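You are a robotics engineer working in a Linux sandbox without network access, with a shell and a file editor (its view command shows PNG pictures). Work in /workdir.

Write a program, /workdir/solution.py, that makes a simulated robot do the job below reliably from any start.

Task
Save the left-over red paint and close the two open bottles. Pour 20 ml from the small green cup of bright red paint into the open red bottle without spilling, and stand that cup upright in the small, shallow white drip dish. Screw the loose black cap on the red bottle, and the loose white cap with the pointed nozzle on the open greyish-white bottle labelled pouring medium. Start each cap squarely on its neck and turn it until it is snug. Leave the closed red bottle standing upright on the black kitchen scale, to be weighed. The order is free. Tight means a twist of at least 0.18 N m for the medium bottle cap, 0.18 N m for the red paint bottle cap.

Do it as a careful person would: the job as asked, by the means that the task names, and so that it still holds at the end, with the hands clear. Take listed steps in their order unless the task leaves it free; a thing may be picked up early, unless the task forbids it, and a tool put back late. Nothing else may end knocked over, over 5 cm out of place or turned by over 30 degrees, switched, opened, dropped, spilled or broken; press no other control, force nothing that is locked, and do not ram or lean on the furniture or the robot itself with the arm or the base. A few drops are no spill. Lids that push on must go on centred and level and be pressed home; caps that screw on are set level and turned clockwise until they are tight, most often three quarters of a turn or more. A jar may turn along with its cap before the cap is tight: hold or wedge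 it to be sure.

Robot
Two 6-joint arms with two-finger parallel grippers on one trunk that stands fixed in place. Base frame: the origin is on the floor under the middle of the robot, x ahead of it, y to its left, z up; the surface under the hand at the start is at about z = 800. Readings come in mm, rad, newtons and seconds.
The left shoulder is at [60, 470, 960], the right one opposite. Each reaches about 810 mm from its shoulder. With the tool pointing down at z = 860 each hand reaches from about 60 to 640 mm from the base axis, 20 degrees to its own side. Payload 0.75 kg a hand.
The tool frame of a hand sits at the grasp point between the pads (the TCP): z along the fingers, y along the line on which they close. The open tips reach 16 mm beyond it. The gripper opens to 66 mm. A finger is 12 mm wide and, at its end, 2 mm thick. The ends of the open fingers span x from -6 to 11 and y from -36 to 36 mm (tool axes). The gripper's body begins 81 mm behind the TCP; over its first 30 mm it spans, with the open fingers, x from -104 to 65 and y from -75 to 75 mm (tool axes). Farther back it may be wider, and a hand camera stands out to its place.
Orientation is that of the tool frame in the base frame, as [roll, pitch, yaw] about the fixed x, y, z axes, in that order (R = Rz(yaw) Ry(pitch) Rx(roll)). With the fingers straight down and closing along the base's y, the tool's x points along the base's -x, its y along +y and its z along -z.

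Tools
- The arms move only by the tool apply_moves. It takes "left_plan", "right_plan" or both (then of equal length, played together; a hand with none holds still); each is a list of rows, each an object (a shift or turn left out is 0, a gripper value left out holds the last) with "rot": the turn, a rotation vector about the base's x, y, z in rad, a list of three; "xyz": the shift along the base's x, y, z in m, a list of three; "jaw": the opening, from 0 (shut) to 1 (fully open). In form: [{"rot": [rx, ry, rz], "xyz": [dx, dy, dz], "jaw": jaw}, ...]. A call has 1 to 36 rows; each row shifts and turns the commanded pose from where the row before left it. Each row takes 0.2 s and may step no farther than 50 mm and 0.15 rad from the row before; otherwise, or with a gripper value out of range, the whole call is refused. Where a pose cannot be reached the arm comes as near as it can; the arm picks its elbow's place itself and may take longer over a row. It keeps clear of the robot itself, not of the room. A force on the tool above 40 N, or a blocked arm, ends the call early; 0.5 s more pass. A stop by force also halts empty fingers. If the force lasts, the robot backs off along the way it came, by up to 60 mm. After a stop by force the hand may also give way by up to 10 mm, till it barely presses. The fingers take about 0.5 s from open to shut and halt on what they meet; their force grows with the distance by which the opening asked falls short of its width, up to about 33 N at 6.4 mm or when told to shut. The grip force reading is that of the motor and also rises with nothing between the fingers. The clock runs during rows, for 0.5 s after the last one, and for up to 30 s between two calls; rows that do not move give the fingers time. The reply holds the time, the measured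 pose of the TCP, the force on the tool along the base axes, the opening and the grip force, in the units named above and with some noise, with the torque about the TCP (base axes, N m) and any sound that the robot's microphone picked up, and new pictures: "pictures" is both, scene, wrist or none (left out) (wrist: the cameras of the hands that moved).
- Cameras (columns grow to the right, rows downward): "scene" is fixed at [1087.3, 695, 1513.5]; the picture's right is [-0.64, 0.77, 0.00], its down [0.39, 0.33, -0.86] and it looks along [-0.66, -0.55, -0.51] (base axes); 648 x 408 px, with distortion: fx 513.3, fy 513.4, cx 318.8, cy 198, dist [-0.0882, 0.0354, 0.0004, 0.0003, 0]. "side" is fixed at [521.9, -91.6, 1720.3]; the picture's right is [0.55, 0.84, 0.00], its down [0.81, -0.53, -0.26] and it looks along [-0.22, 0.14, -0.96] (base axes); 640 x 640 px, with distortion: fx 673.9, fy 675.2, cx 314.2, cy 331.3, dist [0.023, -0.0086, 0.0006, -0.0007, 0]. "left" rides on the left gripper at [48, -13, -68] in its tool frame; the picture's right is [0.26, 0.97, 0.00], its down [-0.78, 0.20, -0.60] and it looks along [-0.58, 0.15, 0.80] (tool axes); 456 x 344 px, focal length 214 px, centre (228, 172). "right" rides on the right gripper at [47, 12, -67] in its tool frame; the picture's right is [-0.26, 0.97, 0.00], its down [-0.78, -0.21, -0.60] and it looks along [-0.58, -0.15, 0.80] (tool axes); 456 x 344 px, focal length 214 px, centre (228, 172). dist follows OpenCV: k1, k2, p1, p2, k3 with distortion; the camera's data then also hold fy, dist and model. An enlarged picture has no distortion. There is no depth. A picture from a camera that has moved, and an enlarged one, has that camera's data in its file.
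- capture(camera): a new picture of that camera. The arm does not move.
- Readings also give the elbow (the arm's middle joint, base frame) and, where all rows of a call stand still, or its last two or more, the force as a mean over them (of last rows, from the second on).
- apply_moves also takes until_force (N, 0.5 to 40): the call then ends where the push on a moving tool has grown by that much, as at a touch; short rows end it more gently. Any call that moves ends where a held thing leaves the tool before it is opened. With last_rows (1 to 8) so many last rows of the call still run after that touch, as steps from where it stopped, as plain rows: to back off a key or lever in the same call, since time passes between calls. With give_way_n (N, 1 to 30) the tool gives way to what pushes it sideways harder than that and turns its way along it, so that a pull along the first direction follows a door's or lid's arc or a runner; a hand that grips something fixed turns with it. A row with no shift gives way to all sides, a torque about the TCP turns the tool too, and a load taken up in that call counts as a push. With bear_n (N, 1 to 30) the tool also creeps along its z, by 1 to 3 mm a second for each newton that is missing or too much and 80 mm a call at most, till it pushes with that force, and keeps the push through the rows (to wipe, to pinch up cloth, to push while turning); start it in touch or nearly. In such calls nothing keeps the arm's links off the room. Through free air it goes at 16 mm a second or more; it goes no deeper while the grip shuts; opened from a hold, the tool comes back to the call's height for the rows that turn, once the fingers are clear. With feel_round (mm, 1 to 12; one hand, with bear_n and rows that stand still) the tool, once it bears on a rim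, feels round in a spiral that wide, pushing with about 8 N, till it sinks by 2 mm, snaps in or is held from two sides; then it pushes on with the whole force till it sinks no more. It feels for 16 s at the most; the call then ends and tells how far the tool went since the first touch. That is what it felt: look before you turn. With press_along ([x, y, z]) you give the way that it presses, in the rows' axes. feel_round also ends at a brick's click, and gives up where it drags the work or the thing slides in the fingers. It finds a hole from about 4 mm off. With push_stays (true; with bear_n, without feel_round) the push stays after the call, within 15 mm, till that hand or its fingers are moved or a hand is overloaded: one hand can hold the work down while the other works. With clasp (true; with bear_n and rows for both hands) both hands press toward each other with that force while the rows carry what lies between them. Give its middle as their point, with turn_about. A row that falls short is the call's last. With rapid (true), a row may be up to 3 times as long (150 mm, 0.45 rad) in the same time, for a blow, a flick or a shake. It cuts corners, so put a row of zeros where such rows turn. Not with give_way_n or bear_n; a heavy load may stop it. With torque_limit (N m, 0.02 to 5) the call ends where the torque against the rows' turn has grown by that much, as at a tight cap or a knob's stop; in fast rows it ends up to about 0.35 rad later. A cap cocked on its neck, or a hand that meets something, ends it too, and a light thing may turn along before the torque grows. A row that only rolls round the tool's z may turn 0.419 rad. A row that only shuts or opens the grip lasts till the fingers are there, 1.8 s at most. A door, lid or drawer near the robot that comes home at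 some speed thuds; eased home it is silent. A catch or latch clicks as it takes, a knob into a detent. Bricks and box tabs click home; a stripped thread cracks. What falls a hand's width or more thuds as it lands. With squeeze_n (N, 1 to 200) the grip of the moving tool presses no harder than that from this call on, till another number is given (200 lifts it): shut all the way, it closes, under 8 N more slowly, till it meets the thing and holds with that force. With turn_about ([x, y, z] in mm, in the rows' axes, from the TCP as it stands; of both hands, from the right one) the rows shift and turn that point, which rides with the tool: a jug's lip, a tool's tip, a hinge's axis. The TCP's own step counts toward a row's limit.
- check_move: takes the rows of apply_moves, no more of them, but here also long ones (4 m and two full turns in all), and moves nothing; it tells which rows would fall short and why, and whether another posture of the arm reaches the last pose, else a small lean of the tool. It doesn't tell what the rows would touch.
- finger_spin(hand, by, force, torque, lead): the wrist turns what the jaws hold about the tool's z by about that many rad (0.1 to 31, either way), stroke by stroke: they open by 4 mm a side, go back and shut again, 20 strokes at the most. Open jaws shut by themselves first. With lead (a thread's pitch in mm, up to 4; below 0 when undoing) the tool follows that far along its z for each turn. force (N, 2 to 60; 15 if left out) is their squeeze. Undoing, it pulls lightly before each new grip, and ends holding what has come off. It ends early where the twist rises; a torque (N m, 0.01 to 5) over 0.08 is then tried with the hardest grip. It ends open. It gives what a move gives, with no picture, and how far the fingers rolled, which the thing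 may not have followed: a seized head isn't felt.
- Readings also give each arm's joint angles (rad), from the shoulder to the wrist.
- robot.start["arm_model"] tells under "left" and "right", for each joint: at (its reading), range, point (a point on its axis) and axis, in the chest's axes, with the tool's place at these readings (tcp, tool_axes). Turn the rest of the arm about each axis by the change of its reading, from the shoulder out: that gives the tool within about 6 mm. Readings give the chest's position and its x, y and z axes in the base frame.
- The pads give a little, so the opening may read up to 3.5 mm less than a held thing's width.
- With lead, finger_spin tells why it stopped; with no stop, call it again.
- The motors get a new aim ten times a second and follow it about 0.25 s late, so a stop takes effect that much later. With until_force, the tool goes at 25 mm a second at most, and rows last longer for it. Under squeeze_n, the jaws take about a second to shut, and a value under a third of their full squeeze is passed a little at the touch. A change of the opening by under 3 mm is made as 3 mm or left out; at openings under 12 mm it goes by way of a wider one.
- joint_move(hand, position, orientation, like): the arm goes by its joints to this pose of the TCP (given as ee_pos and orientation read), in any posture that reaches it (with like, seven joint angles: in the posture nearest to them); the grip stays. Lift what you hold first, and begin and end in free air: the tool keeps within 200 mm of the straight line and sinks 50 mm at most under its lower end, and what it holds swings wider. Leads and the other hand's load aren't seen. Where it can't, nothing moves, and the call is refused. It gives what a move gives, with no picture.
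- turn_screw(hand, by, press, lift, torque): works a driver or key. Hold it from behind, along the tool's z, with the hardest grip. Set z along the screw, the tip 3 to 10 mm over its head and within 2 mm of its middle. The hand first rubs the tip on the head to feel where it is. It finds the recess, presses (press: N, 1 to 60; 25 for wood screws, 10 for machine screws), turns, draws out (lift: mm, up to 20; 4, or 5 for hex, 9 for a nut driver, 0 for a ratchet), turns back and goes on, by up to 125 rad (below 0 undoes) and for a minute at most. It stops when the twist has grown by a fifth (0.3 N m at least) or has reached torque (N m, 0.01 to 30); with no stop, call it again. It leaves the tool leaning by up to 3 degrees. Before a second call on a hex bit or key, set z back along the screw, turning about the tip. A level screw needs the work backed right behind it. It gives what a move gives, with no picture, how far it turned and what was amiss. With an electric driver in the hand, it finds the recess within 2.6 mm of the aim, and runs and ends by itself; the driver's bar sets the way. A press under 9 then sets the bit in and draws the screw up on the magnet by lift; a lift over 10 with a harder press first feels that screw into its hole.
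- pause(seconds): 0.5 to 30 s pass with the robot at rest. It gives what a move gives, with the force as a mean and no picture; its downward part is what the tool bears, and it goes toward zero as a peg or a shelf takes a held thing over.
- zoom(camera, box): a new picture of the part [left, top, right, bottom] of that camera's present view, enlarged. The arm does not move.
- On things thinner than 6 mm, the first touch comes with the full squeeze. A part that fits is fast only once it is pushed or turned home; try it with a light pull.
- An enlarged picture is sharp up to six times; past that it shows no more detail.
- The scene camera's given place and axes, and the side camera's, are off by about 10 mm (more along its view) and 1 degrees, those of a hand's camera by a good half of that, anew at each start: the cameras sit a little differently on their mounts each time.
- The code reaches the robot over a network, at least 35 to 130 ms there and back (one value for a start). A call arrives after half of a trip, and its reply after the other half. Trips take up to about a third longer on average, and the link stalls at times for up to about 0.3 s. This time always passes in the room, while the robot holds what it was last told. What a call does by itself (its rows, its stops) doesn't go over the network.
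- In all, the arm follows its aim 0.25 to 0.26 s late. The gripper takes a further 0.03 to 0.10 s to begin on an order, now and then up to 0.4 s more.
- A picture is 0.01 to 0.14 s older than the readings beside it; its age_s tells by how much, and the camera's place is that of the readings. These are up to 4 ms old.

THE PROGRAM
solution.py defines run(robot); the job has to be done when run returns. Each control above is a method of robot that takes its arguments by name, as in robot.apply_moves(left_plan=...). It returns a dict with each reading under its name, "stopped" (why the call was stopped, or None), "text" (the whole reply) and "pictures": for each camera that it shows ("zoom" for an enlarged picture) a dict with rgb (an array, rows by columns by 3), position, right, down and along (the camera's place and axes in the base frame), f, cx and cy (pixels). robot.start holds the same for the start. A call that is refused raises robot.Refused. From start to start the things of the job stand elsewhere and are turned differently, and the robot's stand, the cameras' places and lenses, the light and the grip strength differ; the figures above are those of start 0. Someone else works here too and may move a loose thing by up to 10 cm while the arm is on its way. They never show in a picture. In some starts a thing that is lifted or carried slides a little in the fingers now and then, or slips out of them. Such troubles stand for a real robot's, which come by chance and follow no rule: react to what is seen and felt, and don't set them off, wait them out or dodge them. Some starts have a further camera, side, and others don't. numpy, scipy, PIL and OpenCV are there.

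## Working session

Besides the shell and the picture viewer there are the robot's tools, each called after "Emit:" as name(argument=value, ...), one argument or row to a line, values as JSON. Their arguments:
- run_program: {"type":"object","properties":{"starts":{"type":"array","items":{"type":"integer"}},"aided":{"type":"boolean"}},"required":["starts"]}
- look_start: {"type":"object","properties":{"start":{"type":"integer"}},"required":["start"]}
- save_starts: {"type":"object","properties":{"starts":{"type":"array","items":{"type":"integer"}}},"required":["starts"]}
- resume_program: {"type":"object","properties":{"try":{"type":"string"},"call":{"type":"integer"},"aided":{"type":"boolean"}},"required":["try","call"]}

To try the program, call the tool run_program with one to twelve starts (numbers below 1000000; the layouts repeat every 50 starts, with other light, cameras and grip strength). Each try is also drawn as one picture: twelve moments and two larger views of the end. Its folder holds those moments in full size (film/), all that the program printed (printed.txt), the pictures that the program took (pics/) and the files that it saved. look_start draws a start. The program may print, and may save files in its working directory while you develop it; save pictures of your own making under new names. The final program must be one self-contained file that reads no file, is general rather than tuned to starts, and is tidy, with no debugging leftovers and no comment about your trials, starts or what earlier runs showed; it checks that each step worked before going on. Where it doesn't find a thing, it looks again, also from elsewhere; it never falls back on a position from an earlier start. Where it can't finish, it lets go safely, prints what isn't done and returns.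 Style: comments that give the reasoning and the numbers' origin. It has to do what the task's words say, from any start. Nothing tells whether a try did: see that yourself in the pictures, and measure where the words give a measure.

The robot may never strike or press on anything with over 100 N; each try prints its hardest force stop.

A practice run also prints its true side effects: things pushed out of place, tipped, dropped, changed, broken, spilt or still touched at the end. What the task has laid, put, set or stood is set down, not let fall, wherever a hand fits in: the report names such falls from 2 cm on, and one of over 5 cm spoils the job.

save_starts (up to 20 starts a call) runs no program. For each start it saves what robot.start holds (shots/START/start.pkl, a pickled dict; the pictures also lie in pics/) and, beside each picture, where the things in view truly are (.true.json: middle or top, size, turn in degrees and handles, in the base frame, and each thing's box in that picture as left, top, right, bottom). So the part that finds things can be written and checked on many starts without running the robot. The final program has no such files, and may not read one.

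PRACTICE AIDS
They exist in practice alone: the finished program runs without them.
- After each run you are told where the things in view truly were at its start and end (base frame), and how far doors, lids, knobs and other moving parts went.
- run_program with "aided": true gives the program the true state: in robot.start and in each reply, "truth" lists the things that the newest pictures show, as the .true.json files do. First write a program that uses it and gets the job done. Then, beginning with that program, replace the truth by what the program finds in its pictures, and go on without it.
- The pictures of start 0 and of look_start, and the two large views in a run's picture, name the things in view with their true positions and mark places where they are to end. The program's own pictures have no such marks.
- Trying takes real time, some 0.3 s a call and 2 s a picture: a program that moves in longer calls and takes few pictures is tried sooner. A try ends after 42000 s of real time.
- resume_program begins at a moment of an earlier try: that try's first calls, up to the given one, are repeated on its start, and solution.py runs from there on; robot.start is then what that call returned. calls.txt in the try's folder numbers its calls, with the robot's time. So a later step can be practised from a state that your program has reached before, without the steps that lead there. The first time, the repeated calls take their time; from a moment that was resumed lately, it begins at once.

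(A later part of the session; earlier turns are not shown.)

```bash
cd /workdir; cat dev/src/00_head.py dev/src/10_geom.py dev/src/30_arm.py
```

```text
"""Pours 20 ml of red paint back into its bottle, stands the cup in the drip dish, screws the caps on
both bottles and leaves the red one on the scale.

The arms are soft and their readings are degrees off, while a cap has under a millimetre of play on its
neck. So the paint marks on the table serve as a map that gives every camera its true pose, and both
arms are calibrated against that. Things are found by fitting their outlines to the pictures, and are
measured again before each grip and in the fingers. The red bottle stands on the scale while the paint
is poured, and the display tells the amount. For each cap one hand holds the bottle and the other turns.

Lengths are in mm, angles in rad and forces in N, in the base frame unless stated otherwise.
"""
from collections import namedtuple
from functools import partial
from itertools import count, product

import cv2
import numpy as np
from scipy.ndimage import maximum_filter, maximum_filter1d
from scipy.optimize import least_squares
from scipy.spatial.transform import Rotation

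TABLE_Z = 800.0
OPEN = 66.0  # the fingers' widest opening (mm)
UP = np.array([0.0, 0.0, 1.0])


class Trouble(Exception):
    """A step did not work; the text says how that showed."""


class Balked(Trouble):
    """Rows give tool poses, which leave the forearm's roll open where the wrist is straight. The robot
    may end a move there that it goes on with when asked again."""


# ---------------------------------------------------------------- geometry

def turn(rotvec):
    return cv2.Rodrigues(np.asarray(rotvec, float))[0]


def rotvec(matrix):
    return Rotation.from_matrix(matrix).as_rotvec()


def rot_y(a):
    c, s = np.cos(a), np.sin(a)
    return np.array([[c, 0, s], [0, 1, 0], [-s, 0, c]])


def rot_z(a):
    c, s = np.cos(a), np.sin(a)
    return np.array([[c, -s, 0], [s, c, 0], [0, 0, 1]])


def norm(v):
    return np.linalg.norm(v, axis=-1)


def unit(v):
    return v / norm(v)[..., None]


def wrap(a):
    return (a + np.pi) % (2 * np.pi) - np.pi


def bearing(v):
    return np.arctan2(v[1], v[0])


def heading(a):
    return np.array([np.cos(a), np.sin(a), 0.0])


def jacobian(f, x, step=1e-5):
    """f(x) and its derivatives, which lie along the last axis."""
    y = f(x)
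    return y, np.stack([(f(x + d) - y) / step for d in np.eye(len(x)) * step], -1)


class Pose:
    """A place p (mm) and axes R (as columns)."""

    def __init__(self, p, R=np.eye(3)):
        self.p, self.R = np.array(p, float), np.array(R, float)

    def __mul__(self, other):
        return Pose(self.at(other.p), self.R @ other.R)

    def at(self, local):
        return np.asarray(local, float) @ self.R.T + self.p

    def inverse(self):
        return Pose(-self.R.T @ self.p, self.R.T)

    def shifted(self, d):
        return Pose(self.p + d, self.R)

    def plus(self, x):
        """Shifted by x[:3] and turned about its own place by x[3:]."""
        return Pose(self.p + x[:3], turn(x[3:]) @ self.R)

    def minus(self, other):
        return np.r_[self.p - other.p, rotvec(self.R @ other.R.T)]

    def turned_about(self, point, rotation):
        return Pose(point + rotation @ (self.p - point), rotation @ self.R)

    @property
    def axis(self):
        return self.R[:, 2]


class View:
    """A picture, freed of distortion, and the pose of its camera."""

    def __init__(self, picture):
        u, _, vt = np.linalg.svd(np.transpose([picture[k] for k in ("right", "down", "along")]))
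        self.pose = Pose(picture["position"], u @ vt)
        # The given centre counts from the picture's corner, arrays from the first pixel's middle.
        self.f, self.centre = picture["f"], np.array([picture["cx"], picture["cy"]]) - 0.5
        self.K = np.array([[self.f, 0, self.centre[0]], [0, self.f, self.centre[1]], [0, 0, 1]])
        self.rgb = np.ascontiguousarray(picture["rgb"])
        if picture.get("dist") is not None:
            lens = self.K.copy()
            lens[1, 1] = picture.get("fy", self.f)
            self.rgb = cv2.undistort(self.rgb, lens, np.array(picture["dist"], float), None, self.K)
        self.size = np.array(self.rgb.shape[1::-1])

    def pixels(self, points):
        d = (np.asarray(points, float) - self.pose.p) @ self.pose.R
        return d[..., :2] / np.maximum(d[..., 2:], 1e-3) * self.f + self.centre

    def rays(self, pixels):
        flat = (np.asarray(pixels, float) - self.centre) / self.f
        return np.concatenate([flat, np.ones_like(flat[..., :1])], -1) @ self.pose.R.T

    def inside(self, pixels, margin=2):
        return ((pixels >= margin) & (pixels <= self.size - 1 - margin)).all(-1)

    def level_to_pixels(self, corner, step):
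        """Homography from a level grid (columns along y, rows along x) to the picture."""
        return self.K @ self.pose.R.T @ np.transpose([[0, step, 0], [step, 0, 0], corner - self.pose.p])


def sample(image, pixels):
    """Bilinear values of an image at an array of pixels of any shape."""
    flat = pixels.reshape(-1, 2).astype(np.float32)
    rows = np.resize(flat, (len(flat) // 1024 + 1, 1024, 2))
    values = cv2.remap(image, rows, None, cv2.INTER_LINEAR, borderMode=cv2.BORDER_REPLICATE)
    return values.reshape((-1,) + image.shape[2:])[:len(flat)].reshape(pixels.shape[:-1] + image.shape[2:])


# ---------------------------------------------------------------- the arms

def tool_axes(azimuth, tilt=0.0, roll=0.0):
    """Fingers down, then tilted toward the azimuth; at roll 0 the camera trails behind and below."""
    return rot_z(azimuth) @ rot_y(np.pi - tilt) @ rot_z(roll)


class Kinematics:
    """Waist, shoulder, elbow, forearm roll, wrist pitch and wrist roll, with the lengths and
    ranges that the robot reports (its third joint is a dummy)."""

    def __init__(self, start, name):
        model = start["arm_model"][name]
        points = np.array(model["point"]) + start["chest position"]
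        self.side = 1 if name == "left" else -1
        self.shoulder = points[1]
        upper = points[3] - points[1]
        self.upper, self.fore = norm(upper), norm(points[5] - points[3])
        self.hand = norm(np.add(model["tcp"], start["chest position"]) - points[5])
        outward = heading(-self.side * model["at"][0])
        self.crook = np.arctan2(upper @ outward, upper[2]) - model["at"][1]  # the upper arm is L-shaped
        self.low, self.high = np.delete(model["range"], 2, axis=0).T
        self.barred = []  # joint angles to which the robot would not go

    def links(self, q):
        """The elbow, the wrist and the tool's pose."""
        waist = rot_z(-self.side * q[0])
        elbow = self.shoulder + waist @ rot_y(q[1] + self.crook)[:, 2] * self.upper
        fore = waist @ rot_y(q[1] + q[2])
        wrist = elbow + fore[:, 2] * self.fore
        R = fore @ rot_z(-self.side * q[3]) @ rot_y(q[4]) @ rot_z(-self.side * q[5])
        return elbow, wrist, Pose(wrist + R[:, 2] * self.hand, R)

    def forward(self, q):
        return self.links(q)[2]

    def jacobian(self, q):
        here = self.forward(q)
        return jacobian(lambda x: self.forward(x).minus(here), q)[1]

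    def inverse(self, pose, like=None, slack=0.0):
        """Joint angles for the pose, elbow up and nearest to like, or None. The joints keep 0.1 rad of
        their ranges for their offsets. Plans also ask for slack: so many mm of the reach to spare."""
        w = pose.p - pose.axis * self.hand - self.shoulder
        if not 150 < norm(w) < self.upper + self.fore - 1 - slack:
            return None
        bend = np.arccos((w @ w - self.upper ** 2 - self.fore ** 2) / (2 * self.upper * self.fore))
        lean = np.arctan2(norm(w[:2]), w[2]) - np.arctan2(self.fore * np.sin(bend),
                                                          self.upper + self.fore * np.cos(bend))
        M = (rot_z(bearing(w)) @ rot_y(lean + bend)).T @ pose.R
        like = np.zeros(6) if like is None else like
        options = [np.array([-self.side * bearing(w), lean - self.crook, bend + self.crook,
                             -self.side * np.arctan2(k * M[1, 2], k * M[0, 2]),
                             k * np.arccos(np.clip(M[2, 2], -1, 1)),
                             -self.side * np.arctan2(k * M[2, 1], -k * M[2, 0])]) for k in (1, -1)]
        q = min(options, key=lambda q: abs(q[3] - like[3]))
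        if abs(q[4]) < 0.3:
            q = self.calmed(pose, q, like[3], 0.04 if slack else 0.1)
        if q is None or slack and any(abs(q - barred)[:5].max() < 0.1 for barred in self.barred):
            return None
        return q if (q > self.low + 0.1).all() and (q < self.high - 0.1).all() else None

    def trace(self, poses, like=None, slack=0.0):
        """Joint angles for poses in a row, or None if one is out of reach or a joint would jump."""
        path = []
        for pose in poses:
            q = self.inverse(pose, like, slack)
            if q is None or like is not None and abs(q - like).max() > 1:
                return None
            path.append(q)
            like = q
        return path

    def calmed(self, pose, q, roll, lean):
        """With the wrist nearly straight, the least lean to the side would spin the forearm. This
        keeps its roll, at the price of a lean of the tool (rad, at most)."""
        change = q[3] - roll
        q = np.r_[q[:3], roll, q[4] * np.cos(change), wrap(q[5] + change)]
        weight, keep = 1 / np.repeat([0.05, 0.01], 3), np.diag([0, 0, 0, 1 / 0.05 ** 2, 0, 0])
        for _ in range(3):
            J = self.jacobian(q) * weight[:, None]
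            q = q + np.linalg.solve(J.T @ J + keep, J.T @ (pose.minus(self.forward(q)) * weight) - keep @ (q - roll))
        miss = pose.minus(self.forward(q))
        return q if norm(miss[:3]) < 0.3 and norm(miss[3:]) < lean else None


class Posture:
    """The room that an arm takes up at given joint angles and opening."""

    # The hand behind its fingers, as boxes (low and high corner, tool frame) measured on pictures of
    # it: the fingers' rail, the camera, the motor with the block on its stalk, and the wrist.
    BOXES = np.array([[(-21, -76, -99), (21, 76, -73)], [(15, -28, -96), (66, 28, -69)],
                      [(-116, -26, -139), (20, 26, -96)], [(-30, -30, -230), (30, 30, -133)]], float)
    SKIN = np.concatenate([np.stack(np.meshgrid(*[np.linspace(a, b, int((b - a) / 25) + 2) for a, b in zip(*box)]),
                                    -1).reshape(-1, 3) for box in BOXES])

    def __init__(self, kinematics, q, gap):
        self.shoulder, self.gap = kinematics.shoulder, gap
        self.elbow, self.wrist, self.tool = kinematics.links(q)

    def distances(self, points):
        """How far points are from the fingers, and how far from the rest of the arm."""
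        def box(outside):
            return norm(np.maximum(outside, 0)) + np.minimum(outside.max(-1), 0)

        def rod(a, b, radius):
            along = np.clip((points - a) @ (b - a) / ((b - a) @ (b - a)), 0, 1)
            return norm(points - a - along[..., None] * (b - a)) - radius
        local = (points - self.tool.p) @ self.tool.R
        x, y, z = np.moveaxis(local, -1, 0)
        back = np.clip(16 - z, 0, 68)  # the fingers grow wider and thicker from their tips backward
        fingers = box(np.stack([np.maximum(-3 - 0.36 * back - x, x - 8.5 - 0.28 * back),
                                np.maximum(self.gap / 2 - abs(y), abs(y) - self.gap / 2 - 2.5 - 0.4 * back),
                                abs(z + 29) - 45], -1))
        rest = [box(np.maximum(low - local, local - high)) for low, high in self.BOXES]
        return fingers, np.min(rest + [rod(self.wrist, self.elbow, 40), rod(self.elbow, self.shoulder, 60)], 0)

    def hides(self, points, eye):
        """Whether the arm is in the way from points to an eye, which may be the hand's own."""
        far = norm(eye - points) - 30
        steps = np.r_[0:60:2.5, 60:200:10, 200:far.max(initial=0):25][:, None]
        fingers, rest = self.distances(points + steps[..., None] * unit(eye - points))
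        return ((np.minimum(fingers, rest) < np.maximum(1, steps / 80 - 1)) & (steps < far)).any(0)

    def points(self):
        """Points on the hand and the forearm, for the other arm to keep away from."""
        fingers = [(x, side * (self.gap / 2 + 3 + 0.4 * back), 16 - back) for side in (-1, 1)
                   for back in range(0, 80, 15) for x in (-3 - 0.36 * back, 8.5 + 0.28 * back)]
        forearm = np.linspace(self.wrist, self.elbow, 10)[:, None] + 35 * np.r_[np.eye(3), -np.eye(3)]
        return np.r_[self.tool.at(self.SKIN), self.tool.at(fingers), forearm.reshape(-1, 3)]


class Calibration:
    """Where a hand and its camera truly are, given the motors' readings. The unknowns are an offset
    for each joint, a sag with the lever of the weight for four of them, and the camera's seat."""

    # Spreads of the unknowns: the wrist's joints carry most of the stated 2 to 6 degrees, the
    # camera's seat is off by some 7 mm and half a degree.
    SPREAD = np.r_[0.015, 0.015, 0.02, 0.05, 0.04, 0.05, [0.01] * 4, [7.0] * 3, [0.007] * 3]
    # What such a model leaves unexplained in one picture's pose (mm, rad).
    SLACK = np.repeat([0.5, 0.002], 3)

    def __init__(self, kinematics, mount):
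        self.kin, self.mount = kinematics, mount
        self.x = np.zeros(16)
        self.local = np.zeros(6)  # what the model leaves over in the newest picture, as joint angles

    def error(self, q, x=None):
        x = self.x if x is None else x
        upper, fore = np.sin(q[1] + self.kin.crook), np.sin(q[1] + q[2])
        ahead = (rot_y(q[1] + q[2]) @ rot_z(q[3]) @ rot_y(q[4]))[:, 2]
        pitch = fore * np.cos(q[3]) * np.cos(q[4]) + np.cos(q[1] + q[2]) * np.sin(q[4])
        levers = [upper + 0.6 * fore + 0.1 * ahead[0], fore + 0.2 * ahead[0],
                  -fore * np.sin(q[3]) * np.sin(q[4]), pitch]
        return x[:6] + np.r_[0, x[6:10] * levers, 0] + self.local

    def seat(self, x=None):
        return self.mount.plus((self.x if x is None else x)[10:])

    def camera(self, q, x=None):
        return self.kin.forward(q + self.error(q, x)) * self.seat(x)

    def misfit(self, x, sightings, shift):
        """How badly the unknowns x explain located pictures (view, fit), with the map's camera shifted."""
        rows = [x / self.SPREAD]
        for view, fit in sightings:
            spread = np.linalg.inv(fit.normal + 1e-7 * np.eye(6)) + np.diag(self.SLACK ** 2)
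            miss = self.camera(view.joints, x).minus(view.pose) - fit.lean @ shift
            e = np.linalg.solve(np.linalg.cholesky(spread), miss)
            # One bad fit must not bend the whole model.
            rows += [e / (1 + e @ e / 25) ** 0.25, fit.warp @ np.r_[shift, 1]]
        return np.concatenate(rows)

    def anchor(self, view, normal):
        """Makes the model agree with one picture's pose, as far as the normal matrix of its fit says
        that this is known. It serves for the moves near by."""
        true = view.joints + self.error(view.joints)
        miss, J = jacobian(lambda q: (self.kin.forward(q) * self.seat()).minus(view.pose), true)
        self.local -= np.linalg.solve(J.T @ normal @ J + np.eye(6) / 0.004 ** 2, J.T @ normal @ miss)


class Arm:
    """Moves one hand to true poses, through the calibration and against the joints' friction."""

    # How far (rad) each joint's command ends up ahead of the joint, after a move down and after a move
    # up its range; measured by stepping the joints to and fro. See also lifting_lag.
    LAGS = np.array([[-3, 0, 0, -1, -5, -4], [2, -2, 0, 1, 4, 3]]) / 1000

    def __init__(self, link, name):
        start = link.robot.start
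        self.link, self.name = link, name
        self.kin = Kinematics(start, name)
        self.cal = Calibration(self.kin, self.read_pose().inverse() * View(start["pictures"][name]).pose)
        self.command = self.read_joints()  # the joint angles of the commanded pose
        self.lags = self.LAGS.copy()
        self.load = None  # the thing in the fingers
        # In front of its shoulder, above everything and out of the fixed cameras' way.
        self.parking = self.kin.inverse(Pose(self.kin.shoulder + [240, 0, 170], tool_axes(0)))

    def reading(self, what):
        return self.link.readings[f"{self.name}_{what}"]

    def read_pose(self):
        return Pose(self.reading("ee_pos"), Rotation.from_euler("xyz", self.reading("orientation")).as_matrix())

    def read_joints(self, pose=None):
        """The joint readings come in steps of 1.5 mrad; the tool's pose is finer and refines them."""
        q = np.delete(self.reading("joint angles"), 2)
        weight = 1 / np.repeat([0.1, 0.0004], 3)
        J = self.kin.jacobian(q) * weight[:, None]
        miss = (pose or self.read_pose()).minus(self.kin.forward(q)) * weight
        return q + np.linalg.solve(J.T @ J + np.eye(6) / 0.002 ** 2, J.T @ miss)

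    @property
    def joints(self):
        q = self.read_joints()
        return q + self.cal.error(q)

    @property
    def pose(self):
        return self.kin.forward(self.joints)

    @property
    def gap(self):
        return self.reading("finger_gap")

    def roll(self, angle):
        """The change of joint angles that rolls the tool clockwise, as seen from behind it."""
        return np.r_[np.zeros(5), -self.kin.side * angle]

    @property
    def rolled(self):
        """How far clockwise the wrist is from the middle of its range."""
        return self.joints @ self.roll(1)

    @property
    def posture(self):
        return Posture(self.kin, self.joints, self.gap)

    def send(self, rows, **options):
        for k in range(0, len(rows), 36):
            stopped = self.link.call("apply_moves", **{f"{self.name}_plan": rows[k:k + 36]}, **options)["stopped"]
            if stopped:
                self.command = self.read_joints()  # a stop leaves the command where the arm is
                raise Trouble(f"the {self.name} arm was {stopped}")
        # Friction leaves a joint 0.06 rad behind at most. More means that the robot has not gone on, as
        # when it keeps the arm clear of itself, and has let the command stay there.
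        aim, q = self.command, self.read_joints()
        if abs(aim - q).max() > 0.09:
            self.command = q
            if abs(q[4]) < 0.1:
                raise Balked(f"the {self.name} arm balked with its wrist straight")
            self.kin.barred.append(aim + self.cal.error(aim))
            raise Trouble(f"the {self.name} arm fell short of its aim")

    def reset(self, q):
        """Goes to joint angles by an absolute pose. Rows are only steps, so from here on the
        commanded pose is known."""
        pose = self.kin.forward(q)
        self.link.call("joint_move", hand=self.name, position=list(pose.p), like=list(np.insert(q, 2, 0)),
                       orientation=list(Rotation.from_matrix(pose.R).as_euler("xyz")))
        self.command = q

    def bear(self, newtons, angle=0.0, **options):
        """Pushes down with a force while the tool rolls clockwise by an angle; returns why the robot
        ended that early, or None. The robot shifts its command for this, so that is only known
        roughly until the next reset or relax."""
        rows = 36 if angle else 12
        plan = [{"rot": list(self.read_pose().axis * angle / rows)}] * rows
        reply = self.link.call("apply_moves", **{f"{self.name}_plan": plan}, bear_n=newtons,
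                               press_along=list(-UP), **options)
        q = self.read_joints()
        self.command = q + self.lags.mean(0) + self.lifting_lag(q) / 2
        return reply["stopped"]

    def relax(self):
        """Takes off whatever push a bearing has left, without moving the tool."""
        self.reset(self.command)

    def play(self, commands, rest=1):
        """Commands joint angles, one set a row, or several rows where the step is too long for one."""
        rows = []
        for command in commands:
            for parts in count(1):
                poses = [self.kin.forward(q) for q in np.linspace(self.command, command, parts + 1)]
                steps = np.array([b.minus(a) for a, b in zip(poses, poses[1:])])
                if norm(steps[:, :3]).max() < 49 and norm(steps[:, 3:]).max() < 0.148 and (
                        abs(command - self.command).max() < parts):
                    break
            rows += [{"xyz": list(step[:3] / 1000), "rot": list(step[3:])} for step in steps]
            self.command = command
        self.send(rows + [{"xyz": [0, 0, 0]}] * rest)

    def lifting_lag(self, q):
        """Where the shoulder or the elbow lifts the arm, it trails in proportion to the weight's lever."""
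        elbow, wrist, _ = self.kin.links(q)
        levers = norm((wrist - [self.kin.shoulder, elbow])[:, :2])
        return np.r_[0, levers * [-9.4e-5, -5e-5], 0, 0, 0]

    def follow(self, path, rest=1):
        """Goes through true joint angles. Each joint's command is put ahead by the lag that it last
        had in that direction. The lags are bounded, and with them the push on what is in the way."""
        anchor = q = self.read_joints()
        way, lead, commands = np.full(6, -1), self.command - q, []
        for goal in path:
            goal = goal - self.cal.error(goal - self.cal.error(q))
            moving = abs(goal - anchor) > 0.0012
            way, anchor = np.where(moving, goal > anchor, way), np.where(moving, goal, anchor)
            lead = np.where(moving, self.lags[way, range(6)] + (way == 0) * self.lifting_lag(goal), lead)
            commands.append(goal + lead)
        self.play(commands, rest)
        q = self.read_joints()
        lags = np.clip(self.command - q - (way == 0) * self.lifting_lag(q), -0.025, 0.025)
        self.lags[way[way >= 0], way >= 0] = lags[way >= 0]

    @staticmethod
    def eased(steps):
        """Fractions of a way that start and end gently and at no time exceed 1 / steps a row."""
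        ramp = np.arange(1, 4) / 4
        speeds = np.r_[ramp, np.ones(max(0, int(np.ceil(steps)) - 3)), ramp[::-1]] if steps > 1 else np.ones(1)
        return np.cumsum(speeds) / speeds.sum()

    def between(self, start, goal, t):
        """The pose at the share t of a straight way. The tool turns with the arm's plane, which
        spares the wrist; what is upright at both ends stays upright."""
        def plane(p):
            return rot_z(bearing(p - self.kin.shoulder))
        first, p = plane(start.p).T @ start.R, start.p + t * (goal.p - start.p)
        return Pose(p, plane(p) @ turn(t * rotvec(plane(goal.p).T @ goal.R @ first.T)) @ first)

    def straight(self, start, goal, speed, like):
        """Joint angles along a straight line at speed (mm/s), or None if it leaves the arm's reach."""
        way = goal.minus(start)
        steps = self.eased(max(norm(way[:3]), 250 * norm(way[3:])) / (0.2 * speed))
        return self.kin.trace([self.between(start, goal, t) for t in steps], like)

    def line(self, goal, speed=120):
        path = self.straight(self.pose, goal, speed, self.joints)
        if path is None:
            raise Trouble(f"the {self.name} arm can't reach {goal.p.round()}")
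        self.follow(path)

    def swing(self, goal, tries=2):
        """Goes to joint angles along a straight line in joint space, at 40 mm or 0.14 rad a row at most."""
        q = self.joints
        poses = [self.kin.forward(q + t * (goal - q)) for t in np.linspace(0, 1, 9)]
        steps = np.array([b.minus(a) for a, b in zip(poses, poses[1:])])
        length = 8 * max(norm(steps[:, :3]).max(), 290 * norm(steps[:, 3:]).max())
        try:
            self.follow([q + t * (goal - q) for t in self.eased(length / 40)])
        except Balked:
            if tries == 1:
                raise
            self.swing(goal, tries - 1)

    def settle(self, goal, within=0.7, point=(0, 0, 0), height=None, tries=6):
        """Takes out what friction has left, for a point given in the tool's frame: to within so many
        mm, or those of height up and down. The shoulder and elbow move in jerks of a millimetre or
        two, so the last bit is left to the light joints at the cost of a few tenths of a degree."""
        allowed, offset = np.array([within, within, height or within]), Pose(point)
        weight = np.r_[within / allowed / 0.3, [1 / 0.005] * 3]
        for _ in range(tries):
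            q = self.joints
            here = self.kin.forward(q) * offset
            miss = (goal * offset).minus(here)
            if norm(miss[:3] / allowed) < 1 and norm(miss[3:]) < 0.017 * max(1, within):
                break
            J = jacobian(lambda x: (self.kin.forward(x) * offset).minus(here), q)[1] * weight[:, None]
            best = None
            for held, jerk in (([1, 2], 0), ([1], 3), ([], 8)):
                damping = np.full(6, 1 / 0.05)
                damping[held] = 1e6
                dq = np.linalg.solve(J.T @ J + np.diag(damping ** 2), J.T @ (miss * weight))
                cost = norm(J @ dq - miss * weight) ** 2 + jerk
                if best is None or cost < best[0]:
                    best = cost, dq
            self.follow([q + best[1]], rest=2)

    def go(self, goal, speed=120, **tolerance):
        self.line(goal, speed)
        self.settle(goal, **tolerance)
        if norm(self.pose.p - goal.p) > 10:
            raise Trouble(f"something holds the {self.name} hand back")

    def jaws(self, gap, squeeze=200):
        """Opens to gap (mm) or, at 0, shuts with a force of squeeze (N)."""
        self.send([{"jaw": float(gap) / OPEN}] + [{"xyz": [0, 0, 0]}] * 3, squeeze_n=squeeze)
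```

```bash
cd /workdir; cat dev/src/70_plan.py
```

```text
# ---------------------------------------------------------------- planning

# Things travel this high above what they stand on: more than the arm sags on its way, and so low
# that a thing which slips has no real fall.
HOVER = 20.0
AROUND = np.radians(np.arange(0, 360, 20))
TILTS = (0, 0.3, -0.3, 0.6, -0.6, 0.9, -0.9)
# In the tool's frame: where a thing's axis goes, a little toward the pads' middle, and the fingertips' corners.
PAD, TIPS = np.array([1, 0, 9.0]), np.array([[-3, 0, 16], [8.5, 0, 16]])
# The plate that the arms stand on ends at x = 170 and z = 830, and the robot keeps up to 10 mm off it.
PLATE_X, PLATE_Z = 180, 840
STROKE = 2.7  # the wrist rolls this far (rad) to either side of its middle; its stops are at 3.0

# A way to have a hand at a thing: the thing's pose, the tool's in the thing's frame, and the joint
# angles with the hand drawn back from it.
Stance = namedtuple("Stance", "cost arm pose grip joints")
# Where a bottle is capped (None: where it stands) and by which arms; fetch(pose) gives a stance at
# the cap that keeps clear of the bottle and its holder.
WorkPlace = namedtuple("WorkPlace", "cost place holder turner fetch")


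def by_cost(options):
    return sorted(filter(None, options), key=lambda option: option[0])


def cheapest(options):
    return next(iter(by_cost(options)), None)


def grip_pose(height, azimuth, tilt):
    """The tool's pose in a thing's frame: the pads on its axis, the fingers' lowest corner at that height."""
    R = tool_axes(azimuth, tilt)
    return Pose(UP * (height - ((TIPS - PAD) @ R[2]).min()) - R @ PAD, R)


def drawn_back(thing, grip):
    """The grip, moved back along the fingers till their tips are 20 mm above or beside the thing."""
    above = (thing.shape.height + 20 - grip.at(TIPS)[:, 2].min()) / max(-grip.axis[2], 0.01)
    beside = (thing.shape.radius + 32) / max(norm(grip.axis[:2]), 0.01)
    return grip.shifted(-grip.axis * max(40, min(above, beside)))


def strain(q):
    """A cost for a rolled forearm, a nearly straight wrist and a wrist near the end of its roll."""
    return 0.5 * abs(q[3]) + 3 * max(0, 0.4 - abs(q[4])) + 0.1 * abs(q[5]) + 2 * max(0, abs(q[5]) - 2.6)


def change(q, like):
    """A cost for turning the wrist's joints, and for bending the wrist over to the other side."""
    return 0.15 * abs(q - like)[3:].sum() + 2 * (q[4] * like[4] < 0)


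class Room:
    """What an arm must keep clear of: the table, the robot, the things (but for some) and more points."""

    def __init__(self, world, arm, but=(), more=()):
        self.arm, self.kin = arm, arm.kin
        arms = [other.posture.points() for other in world.eyes.arms.values() if other is not arm]
        things = [thing.pose.at(thing.shape.skin) for thing in world.others(*but)]
        self.cloud = np.concatenate([*things, *arms, *more, world.clutter()])

    def clearance(self, q, gap, load=None, grip=None):
        posture = Posture(self.kin, q, gap)
        x, _, z = posture.tool.at(Posture.SKIN).T
        least = np.min(np.r_[z - TABLE_Z, np.maximum(x - PLATE_X, z - PLATE_Z), np.min(posture.distances(self.cloud))])
        if load:
            least = min(least, -load.shape.depth((grip * posture.tool.inverse()).at(self.cloud)).max())
        return least

    def inward(self, pose):
        return -heading(bearing(pose.p - self.kin.shoulder))

    def stance(self, thing, pose, grip):
        """Rates a grip on a thing at a pose, with the ways in and up; None if it won't do."""
        tool, back = pose * grip, pose * drawn_back(thing, grip)
        poses = [back, tool.shifted((back.p - tool.p) / 2), tool, tool.shifted(UP * (HOVER + 10))]
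        path = self.kin.trace(poses, slack=10)
        if path is None or Posture(self.kin, path[2], OPEN).distances(pose.at(thing.shape.skin))[1].min() < 8:
            return None
        clear = min(self.clearance(q, OPEN) for q in path)
        if clear < 7:
            return None
        stretched = self.kin.inverse(poses[3], slack=30) is None
        cost = strain(path[2]) + 0.6 * norm(grip.axis[:2]) + 0.5 * stretched + 4 * max(0, 1 - clear / 30) ** 2
        return Stance(cost, self.arm, pose, grip, path[0])

    def grips(self, thing, pose, tilts=TILTS, height=None):
        """All stances at a standing thing, the best first. The cup's wall is only parallel across its
        spout, and up to half a radian on from there, away from the deeper of its two dents."""
        azimuths = (bearing(pose.R.T @ (pose.p - self.kin.shoulder)) + AROUND if thing.round
                    else np.add.outer([0, np.pi], [0, -0.25, -0.5]).ravel())
        return by_cost(self.stance(thing, pose, grip_pose(height or thing.grip, azimuth, tilt))
                       for azimuth, tilt in product(azimuths, tilts))

    def puts(self, thing, grip, like, place, yaws=AROUND):
        """All stances that stand a gripped thing at a place, coming from joint angles like; the best first."""
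        stances = filter(None, (self.stance(thing, Pose(place, rot_z(yaw)), grip) for yaw in yaws))
        return by_cost(stance._replace(cost=stance.cost + change(stance.joints, like)) for stance in stances)

    def route(self, goal):
        """Joint angles by which the empty hand swings to a goal: straight, or rising at either end."""
        def raised(q):
            tool = self.kin.forward(q)
            for up, back in ((80, 0), (0, 70), (80, 70), (170, 0), (170, 70), (170, 140), (260, 70), (260, 160)):
                yield self.kin.inverse(tool.shifted(UP * up + self.inward(tool) * back), q)

        def clear(a, b):
            steps = int(abs(b - a) @ [25, 25, 20, 8, 10, 6]) + 2  # about every 20 mm
            return min(min(self.clearance(q, gap), self.kin.forward(q).p[2] - TABLE_Z - 20)
                       for q in np.linspace(a, b, steps))
        start, gap = self.arm.joints, self.arm.gap
        wanted = min(25, clear(start, start) - 3, clear(goal, goal) - 3)
        ends = [[(q, clear(end, q)) for q in [end, *raised(end)] if q is not None] for end in (start, goal)]
        best = min(5, wanted - 1), None
        for (a, out), (b, into) in sorted(product(*ends), key=lambda o: norm(o[0][0] - start) + norm(o[1][0] - goal)):
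            least = min(out, into) if min(out, into) <= best[0] else min(out, into, clear(a, b))
            if least > best[0]:
                best = least, [q for q in (a, b) if q is not start and q is not goal] + [goal]
                if least >= wanted:
                    break
        if best[1] is None:
            raise Trouble(f"the {self.arm.name} hand has no free way")
        return best[1]

    def carry(self, thing, grip, start, like, goal):
        """Tool poses by which a gripped thing goes upright and as low as it can, from the tool's pose
        start with joint angles like these, to its own pose goal; or None."""
        def clear(path):
            return min(self.clearance(q, OPEN - 12, thing, grip) for q in path)

        def raised(pose, top):
            """Near the end of its reach the arm can only rise by drawing in."""
            poses = [pose.shifted(UP * (top - pose.p[2]) + self.inward(pose) * back) for back in (0, 40, 80, 120)]
            return next((pose for pose in poses if self.kin.inverse(pose, like, 5) is not None), poses[0])
        goal = goal * grip
        first, last = self.kin.inverse(start, like), self.kin.inverse(goal, like)
        if first is None or last is None:
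            return None
        aside, wanted = np.cross(UP, heading(bearing(goal.p - start.p))), min(20, clear([first, last]) - 3)
        best = min(3, wanted - 1), None
        for lift, detour in sorted(product((0, 30, 60, 110, 170), (0, 50, -50, 100, -100, 150, -150)),
                                   key=lambda way: way[0] + 0.4 * abs(way[1])):
            up, over = (raised(end, max(start.p[2], goal.p[2]) + lift) for end in (start, goal))
            middle = self.arm.between(up, over, 0.5).shifted(aside * detour)
            # Where the short way round would cross the wrist's stop, the thing is turned the long way.
            halfway = self.kin.inverse(middle, like)
            round_about = halfway is None or abs(halfway[5] - (first[5] + last[5]) / 2) > np.pi / 2
            by_way = [Pose(middle.p, rot_z(np.pi * round_about) @ middle.R)] if detour or round_about else []
            corners = [start, up, *by_way, over, goal]
            legs, path = [(a, b) for a, b in zip(corners, corners[1:]) if norm(b.minus(a)) > 0.01], [first]
            for a, b in legs:
                leg = path and self.arm.straight(a, b, 75, path[-1])
                path = leg and path + leg
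            if path and clear(path) > best[0]:
                best = clear(path), [b for _, b in legs]
                if best[0] > wanted:
                    break
        return best[1]

    def delivery(self, thing, grip, start, like, place, yaws=AROUND):
        """The best stance for standing a gripped thing at a place that also has a way to it; or None."""
        for stance in self.puts(thing, grip, like, place, yaws)[:4]:
            if self.carry(thing, grip, start, like, stance.pose.shifted(UP * HOVER)) is not None:
                return stance
        return None


class Pouring:
    """How the cup is held to the bottle. Tipped toward its spout, the paint creeps out at the dents
    beside it; so it goes over the round side of the rim."""

    LIP = np.array([-27.9, 0, 53.6])
    # What the cup holds (ml) up to its lip at a tilt (degrees): its cone's volume, less 13 % for the wall.
    TILT = np.array([20, 28, 36, 40, 44, 48, 52, 56, 60, 64, 68, 72, 76, 80, 84])
    HOLDS = 0.87 * np.array([75.6, 67, 57.5, 52.2, 46.4, 39.9, 33.3, 27, 21.3, 16.1, 11.5, 7.6, 4.2, 1.6, 0])

    def __init__(self, bottle, azimuth):
        self.bottle, self.azimuth = bottle, azimuth

    def cup(self, degrees):
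        """The cup's pose at a tilt. The paint clings to the wall and drops some 10 mm behind the lip,
        so the lip goes 8 mm past the mouth's middle, as low as leaves the wall 4 mm off the neck.
        Nearly upright, the cup can't get that far and keeps back."""
        shape, tilt = self.bottle.shape, np.radians(degrees)
        cos, sin = np.cos(tilt + 0.096), np.sin(tilt + 0.096)  # of the wall, which flares by 5 in 52
        gap = 4 + 4 * max(0, 1 - tilt / 0.5)
        radii, below = shape.radii[-18:, 0], shape.height - shape.heights[-18:]
        high = np.clip((gap + (radii[-2] + 8) * cos) / sin, 8, 28)
        across = min(8, (((high + below) * sin - gap) / max(cos, 0.01) - radii).min())
        R = rot_z(self.azimuth) @ rot_y(tilt) @ rot_z(np.pi)
        lip = self.bottle.pose.at(UP * shape.height) + heading(self.azimuth) * across + UP * high
        return Pose(lip - R @ self.LIP, R)

    def ready(self):
        """Where the cup arrives and leaves: a little back from the bottle."""
        return self.cup(0).shifted(UP * 10 - heading(self.azimuth) * 20)

    def tilt_for(self, degrees, ml):
        """The tilt at which ml more have run out than at the given one."""
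        return np.interp(ml - np.interp(degrees, self.TILT, self.HOLDS), -self.HOLDS, self.TILT)


class Planner:
    """Chooses hands, grips and places."""

    def __init__(self, world):
        self.world = world
        self.scale, self.cup, self.red, self.dish = map(world.things.get, ("scale", "cup", "red bottle", "dish"))
        # The strip beside the scale, as far as the things stand, is free table; its edge is 4 cm farther out.
        y = [thing.pose.p[1] for thing in world.others()]
        self.strip = self.scale.pose.p[0] + np.arange(-105, 100, 20), np.arange(min(y) - 20, max(y), 20)

    def free_arms(self):
        return [arm for arm in self.world.eyes.arms.values() if not arm.load]

    def spots(self, thing):
        """Free places for a thing on the strip; near and roomy ones first."""
        return self.free(thing, np.array([(x, y, TABLE_Z) for x, y in product(*self.strip)]), thing.pose.p, 20)

    def free(self, thing, places, near, margin):
        """Those of the places that leave a margin (mm) round the thing, by their nearness and room."""
        cloud = Room(self.world, thing.carrier or self.free_arms()[0], [thing]).cloud
        cloud = cloud[cloud[:, 2] < TABLE_Z + 250]
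        room = norm(places[:, None, :2] - cloud[:, :2]).min(1) - thing.shape.radius
        order = np.argsort(norm(places - near) + 3 * np.maximum(0, 3 * margin - room))
        return [place for place in places[order[room[order] > margin]] if self.world.on_surface(place)[2] == TABLE_Z]

    def transfer(self, thing, pose, place, yaws=AROUND):
        """The best stance in which to take a thing at a pose, so as to stand it at a place."""
        options = []
        for arm in self.free_arms():
            room, costs = Room(self.world, arm, [thing]), [np.inf]
            for pick in room.grips(thing, pose):
                puts = pick.cost < min(costs) and room.puts(thing, pick.grip, pick.joints, place, yaws)
                if puts:
                    costs.append(pick.cost + puts[0].cost)
                    options.append((costs[-1], room, pick))
        for cost, room, pick in by_cost(options)[:6]:
            if room.delivery(thing, pick.grip, pose.shifted(UP * HOVER) * pick.grip, pick.joints, place, yaws):
                return pick._replace(cost=cost)
        return None

    def stopover(self, thing, plan):
        """A place on the table, and a choice of turns, to which a thing can be brought and from which
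        plan(pose) has a way, also if it ends up a little off; or None."""
        options = []
        for place in self.spots(thing)[::3][:20]:
            for yaw in [bearing(thing.pose.R[:, 0])] if thing.round else AROUND[::3]:
                onward = plan(Pose(place, rot_z(yaw)))
                yaws = AROUND if thing.round else [yaw]
                there = onward and self.transfer(thing, thing.pose, place, yaws)
                if there:
                    options.append((onward.cost + there.cost, place, yaws))
            if len(options) > 3:
                break
        return cheapest(options)[1:] if options else None

    def out_of_the_way(self, thing):
        """The bottle that stands nearest to a thing, and a place well away from it; or None."""
        bottles = [(norm(other.pose.p - thing.pose.p), other) for other in self.world.others(thing)
                   if other.shape.height > 100 and not other.carrier]
        if bottles and cheapest(bottles)[0] < 200:
            bottle = cheapest(bottles)[1]
            for place in [place for place in self.spots(bottle) if norm(place - thing.pose.p) > 200][:30:3]:
                if self.transfer(bottle, bottle.pose, place):
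                    return bottle, place
        return None

    def pouring(self, room, grip, start, like):
        """For a grip on the cup, the best direction to pour in: (cost, pouring, joint angles), or None."""
        options = []
        for azimuth in AROUND:
            pouring = Pouring(self.red, azimuth)
            cups = [pouring.ready()] + [pouring.cup(degrees) for degrees in range(0, 85, 12)]
            path = room.kin.trace([cup * grip for cup in cups], slack=15)
            clear = min(room.clearance(q, 50) for q in path) if path else 0
            if clear > 8:
                cost = (max(strain(q) for q in path[3:]) + 0.3 * abs(np.diff(path, axis=0))[:, 3].sum()
                        + change(path[0], like) + 3 * max(0, 1 - clear / 20) ** 2 + 2 * (path[0][4] * path[-1][4] < 0))
                options.append((cost, pouring, path))
        return next((option for option in by_cost(options)[:3]
                     if room.carry(self.cup, grip, start, like, option[1].ready()) is not None), None)

    def pour_grip(self, pose):
        """The best stance at the cup for pouring; better if it also reaches the dish."""
        options = []
        for arm in self.free_arms():
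            room = Room(self.world, arm, [self.cup])
            for pick in room.grips(self.cup, pose):
                if options and pick.cost > cheapest(options).cost:
                    break
                pour = self.pouring(room, pick.grip, pose.shifted(UP * HOVER) * pick.grip, pick.joints)
                if pour:
                    puts = room.puts(self.cup, pick.grip, pour[2][0], self.dish.pose.p)
                    options.append(pick._replace(cost=pick.cost + pour[0] + min([4] + [put.cost for put in puts])))
        return cheapest(options)

    def lookouts(self, arm, pourer, path):
        """Joint angles at which a hand's camera sees the scale's display while the other pours, each
        from another direction than those before, since a lamp may be mirrored in it."""
        postures = [Posture(pourer.kin, q, 50) for q in path]
        room = Room(self.world, arm, more=[posture.points() for posture in postures])
        corners = self.scale.pose.at(DISPLAY + np.array(list(product((-16, 16), (-36, 0, 36), [0]))))
        middle, lens, tried = corners.mean(0), self.world.eyes.lens[arm.name], []
        for distance, z, swing, tilt in product((200, 260, 320, 380), (1050, 1120), (0, 0.35, -0.35), (0.3, 0.6, 0.9)):
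            azimuth = bearing(middle - arm.kin.shoulder) + swing
            place = middle - heading(azimuth) * distance + UP * (z - middle[2])
            q = arm.kin.inverse(Pose(place, tool_axes(azimuth, tilt)), slack=15)
            if q is None or strain(q) > 1 or room.clearance(q, OPEN) < 50:
                continue
            lens.pose = arm.kin.forward(q) * arm.cal.seat()
            eye, screens = lens.pose.p, postures + [Posture(arm.kin, q, 60), *self.world.others(self.scale, self.cup)]
            if (lens.inside(lens.pixels(corners), 25).all() and all(unit(eye - middle) @ old < 0.97 for old in tried)
                    and not any(screen.hides(corners, eye).any() for screen in screens)):
                tried.append(unit(eye - middle))
                yield q

    def side_hold(self, arm, bottle, pose):
        """A grip on the bottle's body from the side: nearly level, so that the other hand can turn
        above it, and so high that the camera clears the table."""
        return cheapest(Room(self.world, arm, [bottle]).grips(bottle, pose, [1.48], 76))

    def cap_grip(self, arm, cap, but, more, pose):
        """A cap is turned about the tool's axis, so it has to be taken from straight above."""
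        return cheapest(Room(self.world, arm, [cap, *but], more).grips(cap, pose, [0]))

    @staticmethod
    def on_neck(arm, cap, foot):
        """The upright tool's pose on a cap with its foot there, the wrist wound back for a full stroke."""
        return Pose(foot + UP * grip_pose(cap.grip, 0, 0).p[2], tool_axes(bearing(foot - arm.kin.shoulder), 0, -STROKE))

    def work_places(self, bottle, cap):
        """For either way of sharing the work, the best place at which one hand can hold the bottle while
        the other turns the cap; best where the bottle stands, and where the cap can be fetched as it lies."""
        best, arms = [], self.free_arms()
        places = [bottle.pose.p] * int(bottle.pose.p[2] < TABLE_Z + 5) + self.spots(bottle)
        for holder, turner in (arms, arms[::-1]):
            around, options = Room(self.world, turner, [bottle, cap]), []
            for place in places:
                pose = Pose(place, bottle.pose.R)
                top = self.on_neck(turner, cap, pose.at(UP * bottle.shape.height))
                path = turner.kin.trace([top.shifted(UP * (cap.shape.height + 5)), top.shifted(UP * -14)], slack=8)
                hold = path and len(options) < 30 and self.side_hold(holder, bottle, pose)
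                if not hold or min(around.clearance(path[1] + turner.roll(angle), 50) for angle in range(6)) < 20:
                    continue
                holding = Posture(holder.kin, holder.kin.inverse(pose * hold.grip, hold.joints), 60)
                fetch = partial(self.cap_grip, turner, cap, [bottle], [pose.at(bottle.shape.skin), holding.points()])
                pick, moved = cap.pose and fetch(cap.pose), norm(place - bottle.pose.p)
                cost = hold.cost + (pick.cost if pick else 3) + moved / 300 + 2 * (moved > 0)
                options.append(WorkPlace(cost, place if moved else None, holder, turner, fetch))
            # A bottle that can't get there in one move goes by way of another place.
            best.append(next((work for work in by_cost(options)[:6]
                              if work.place is None or self.transfer(bottle, bottle.pose, work.place)),
                             options and cheapest(options)._replace(cost=cheapest(options).cost + 3)))
        if not any(best):
            raise Trouble(f"there is no room to work on the {bottle.name}")
        return by_cost(best)
```

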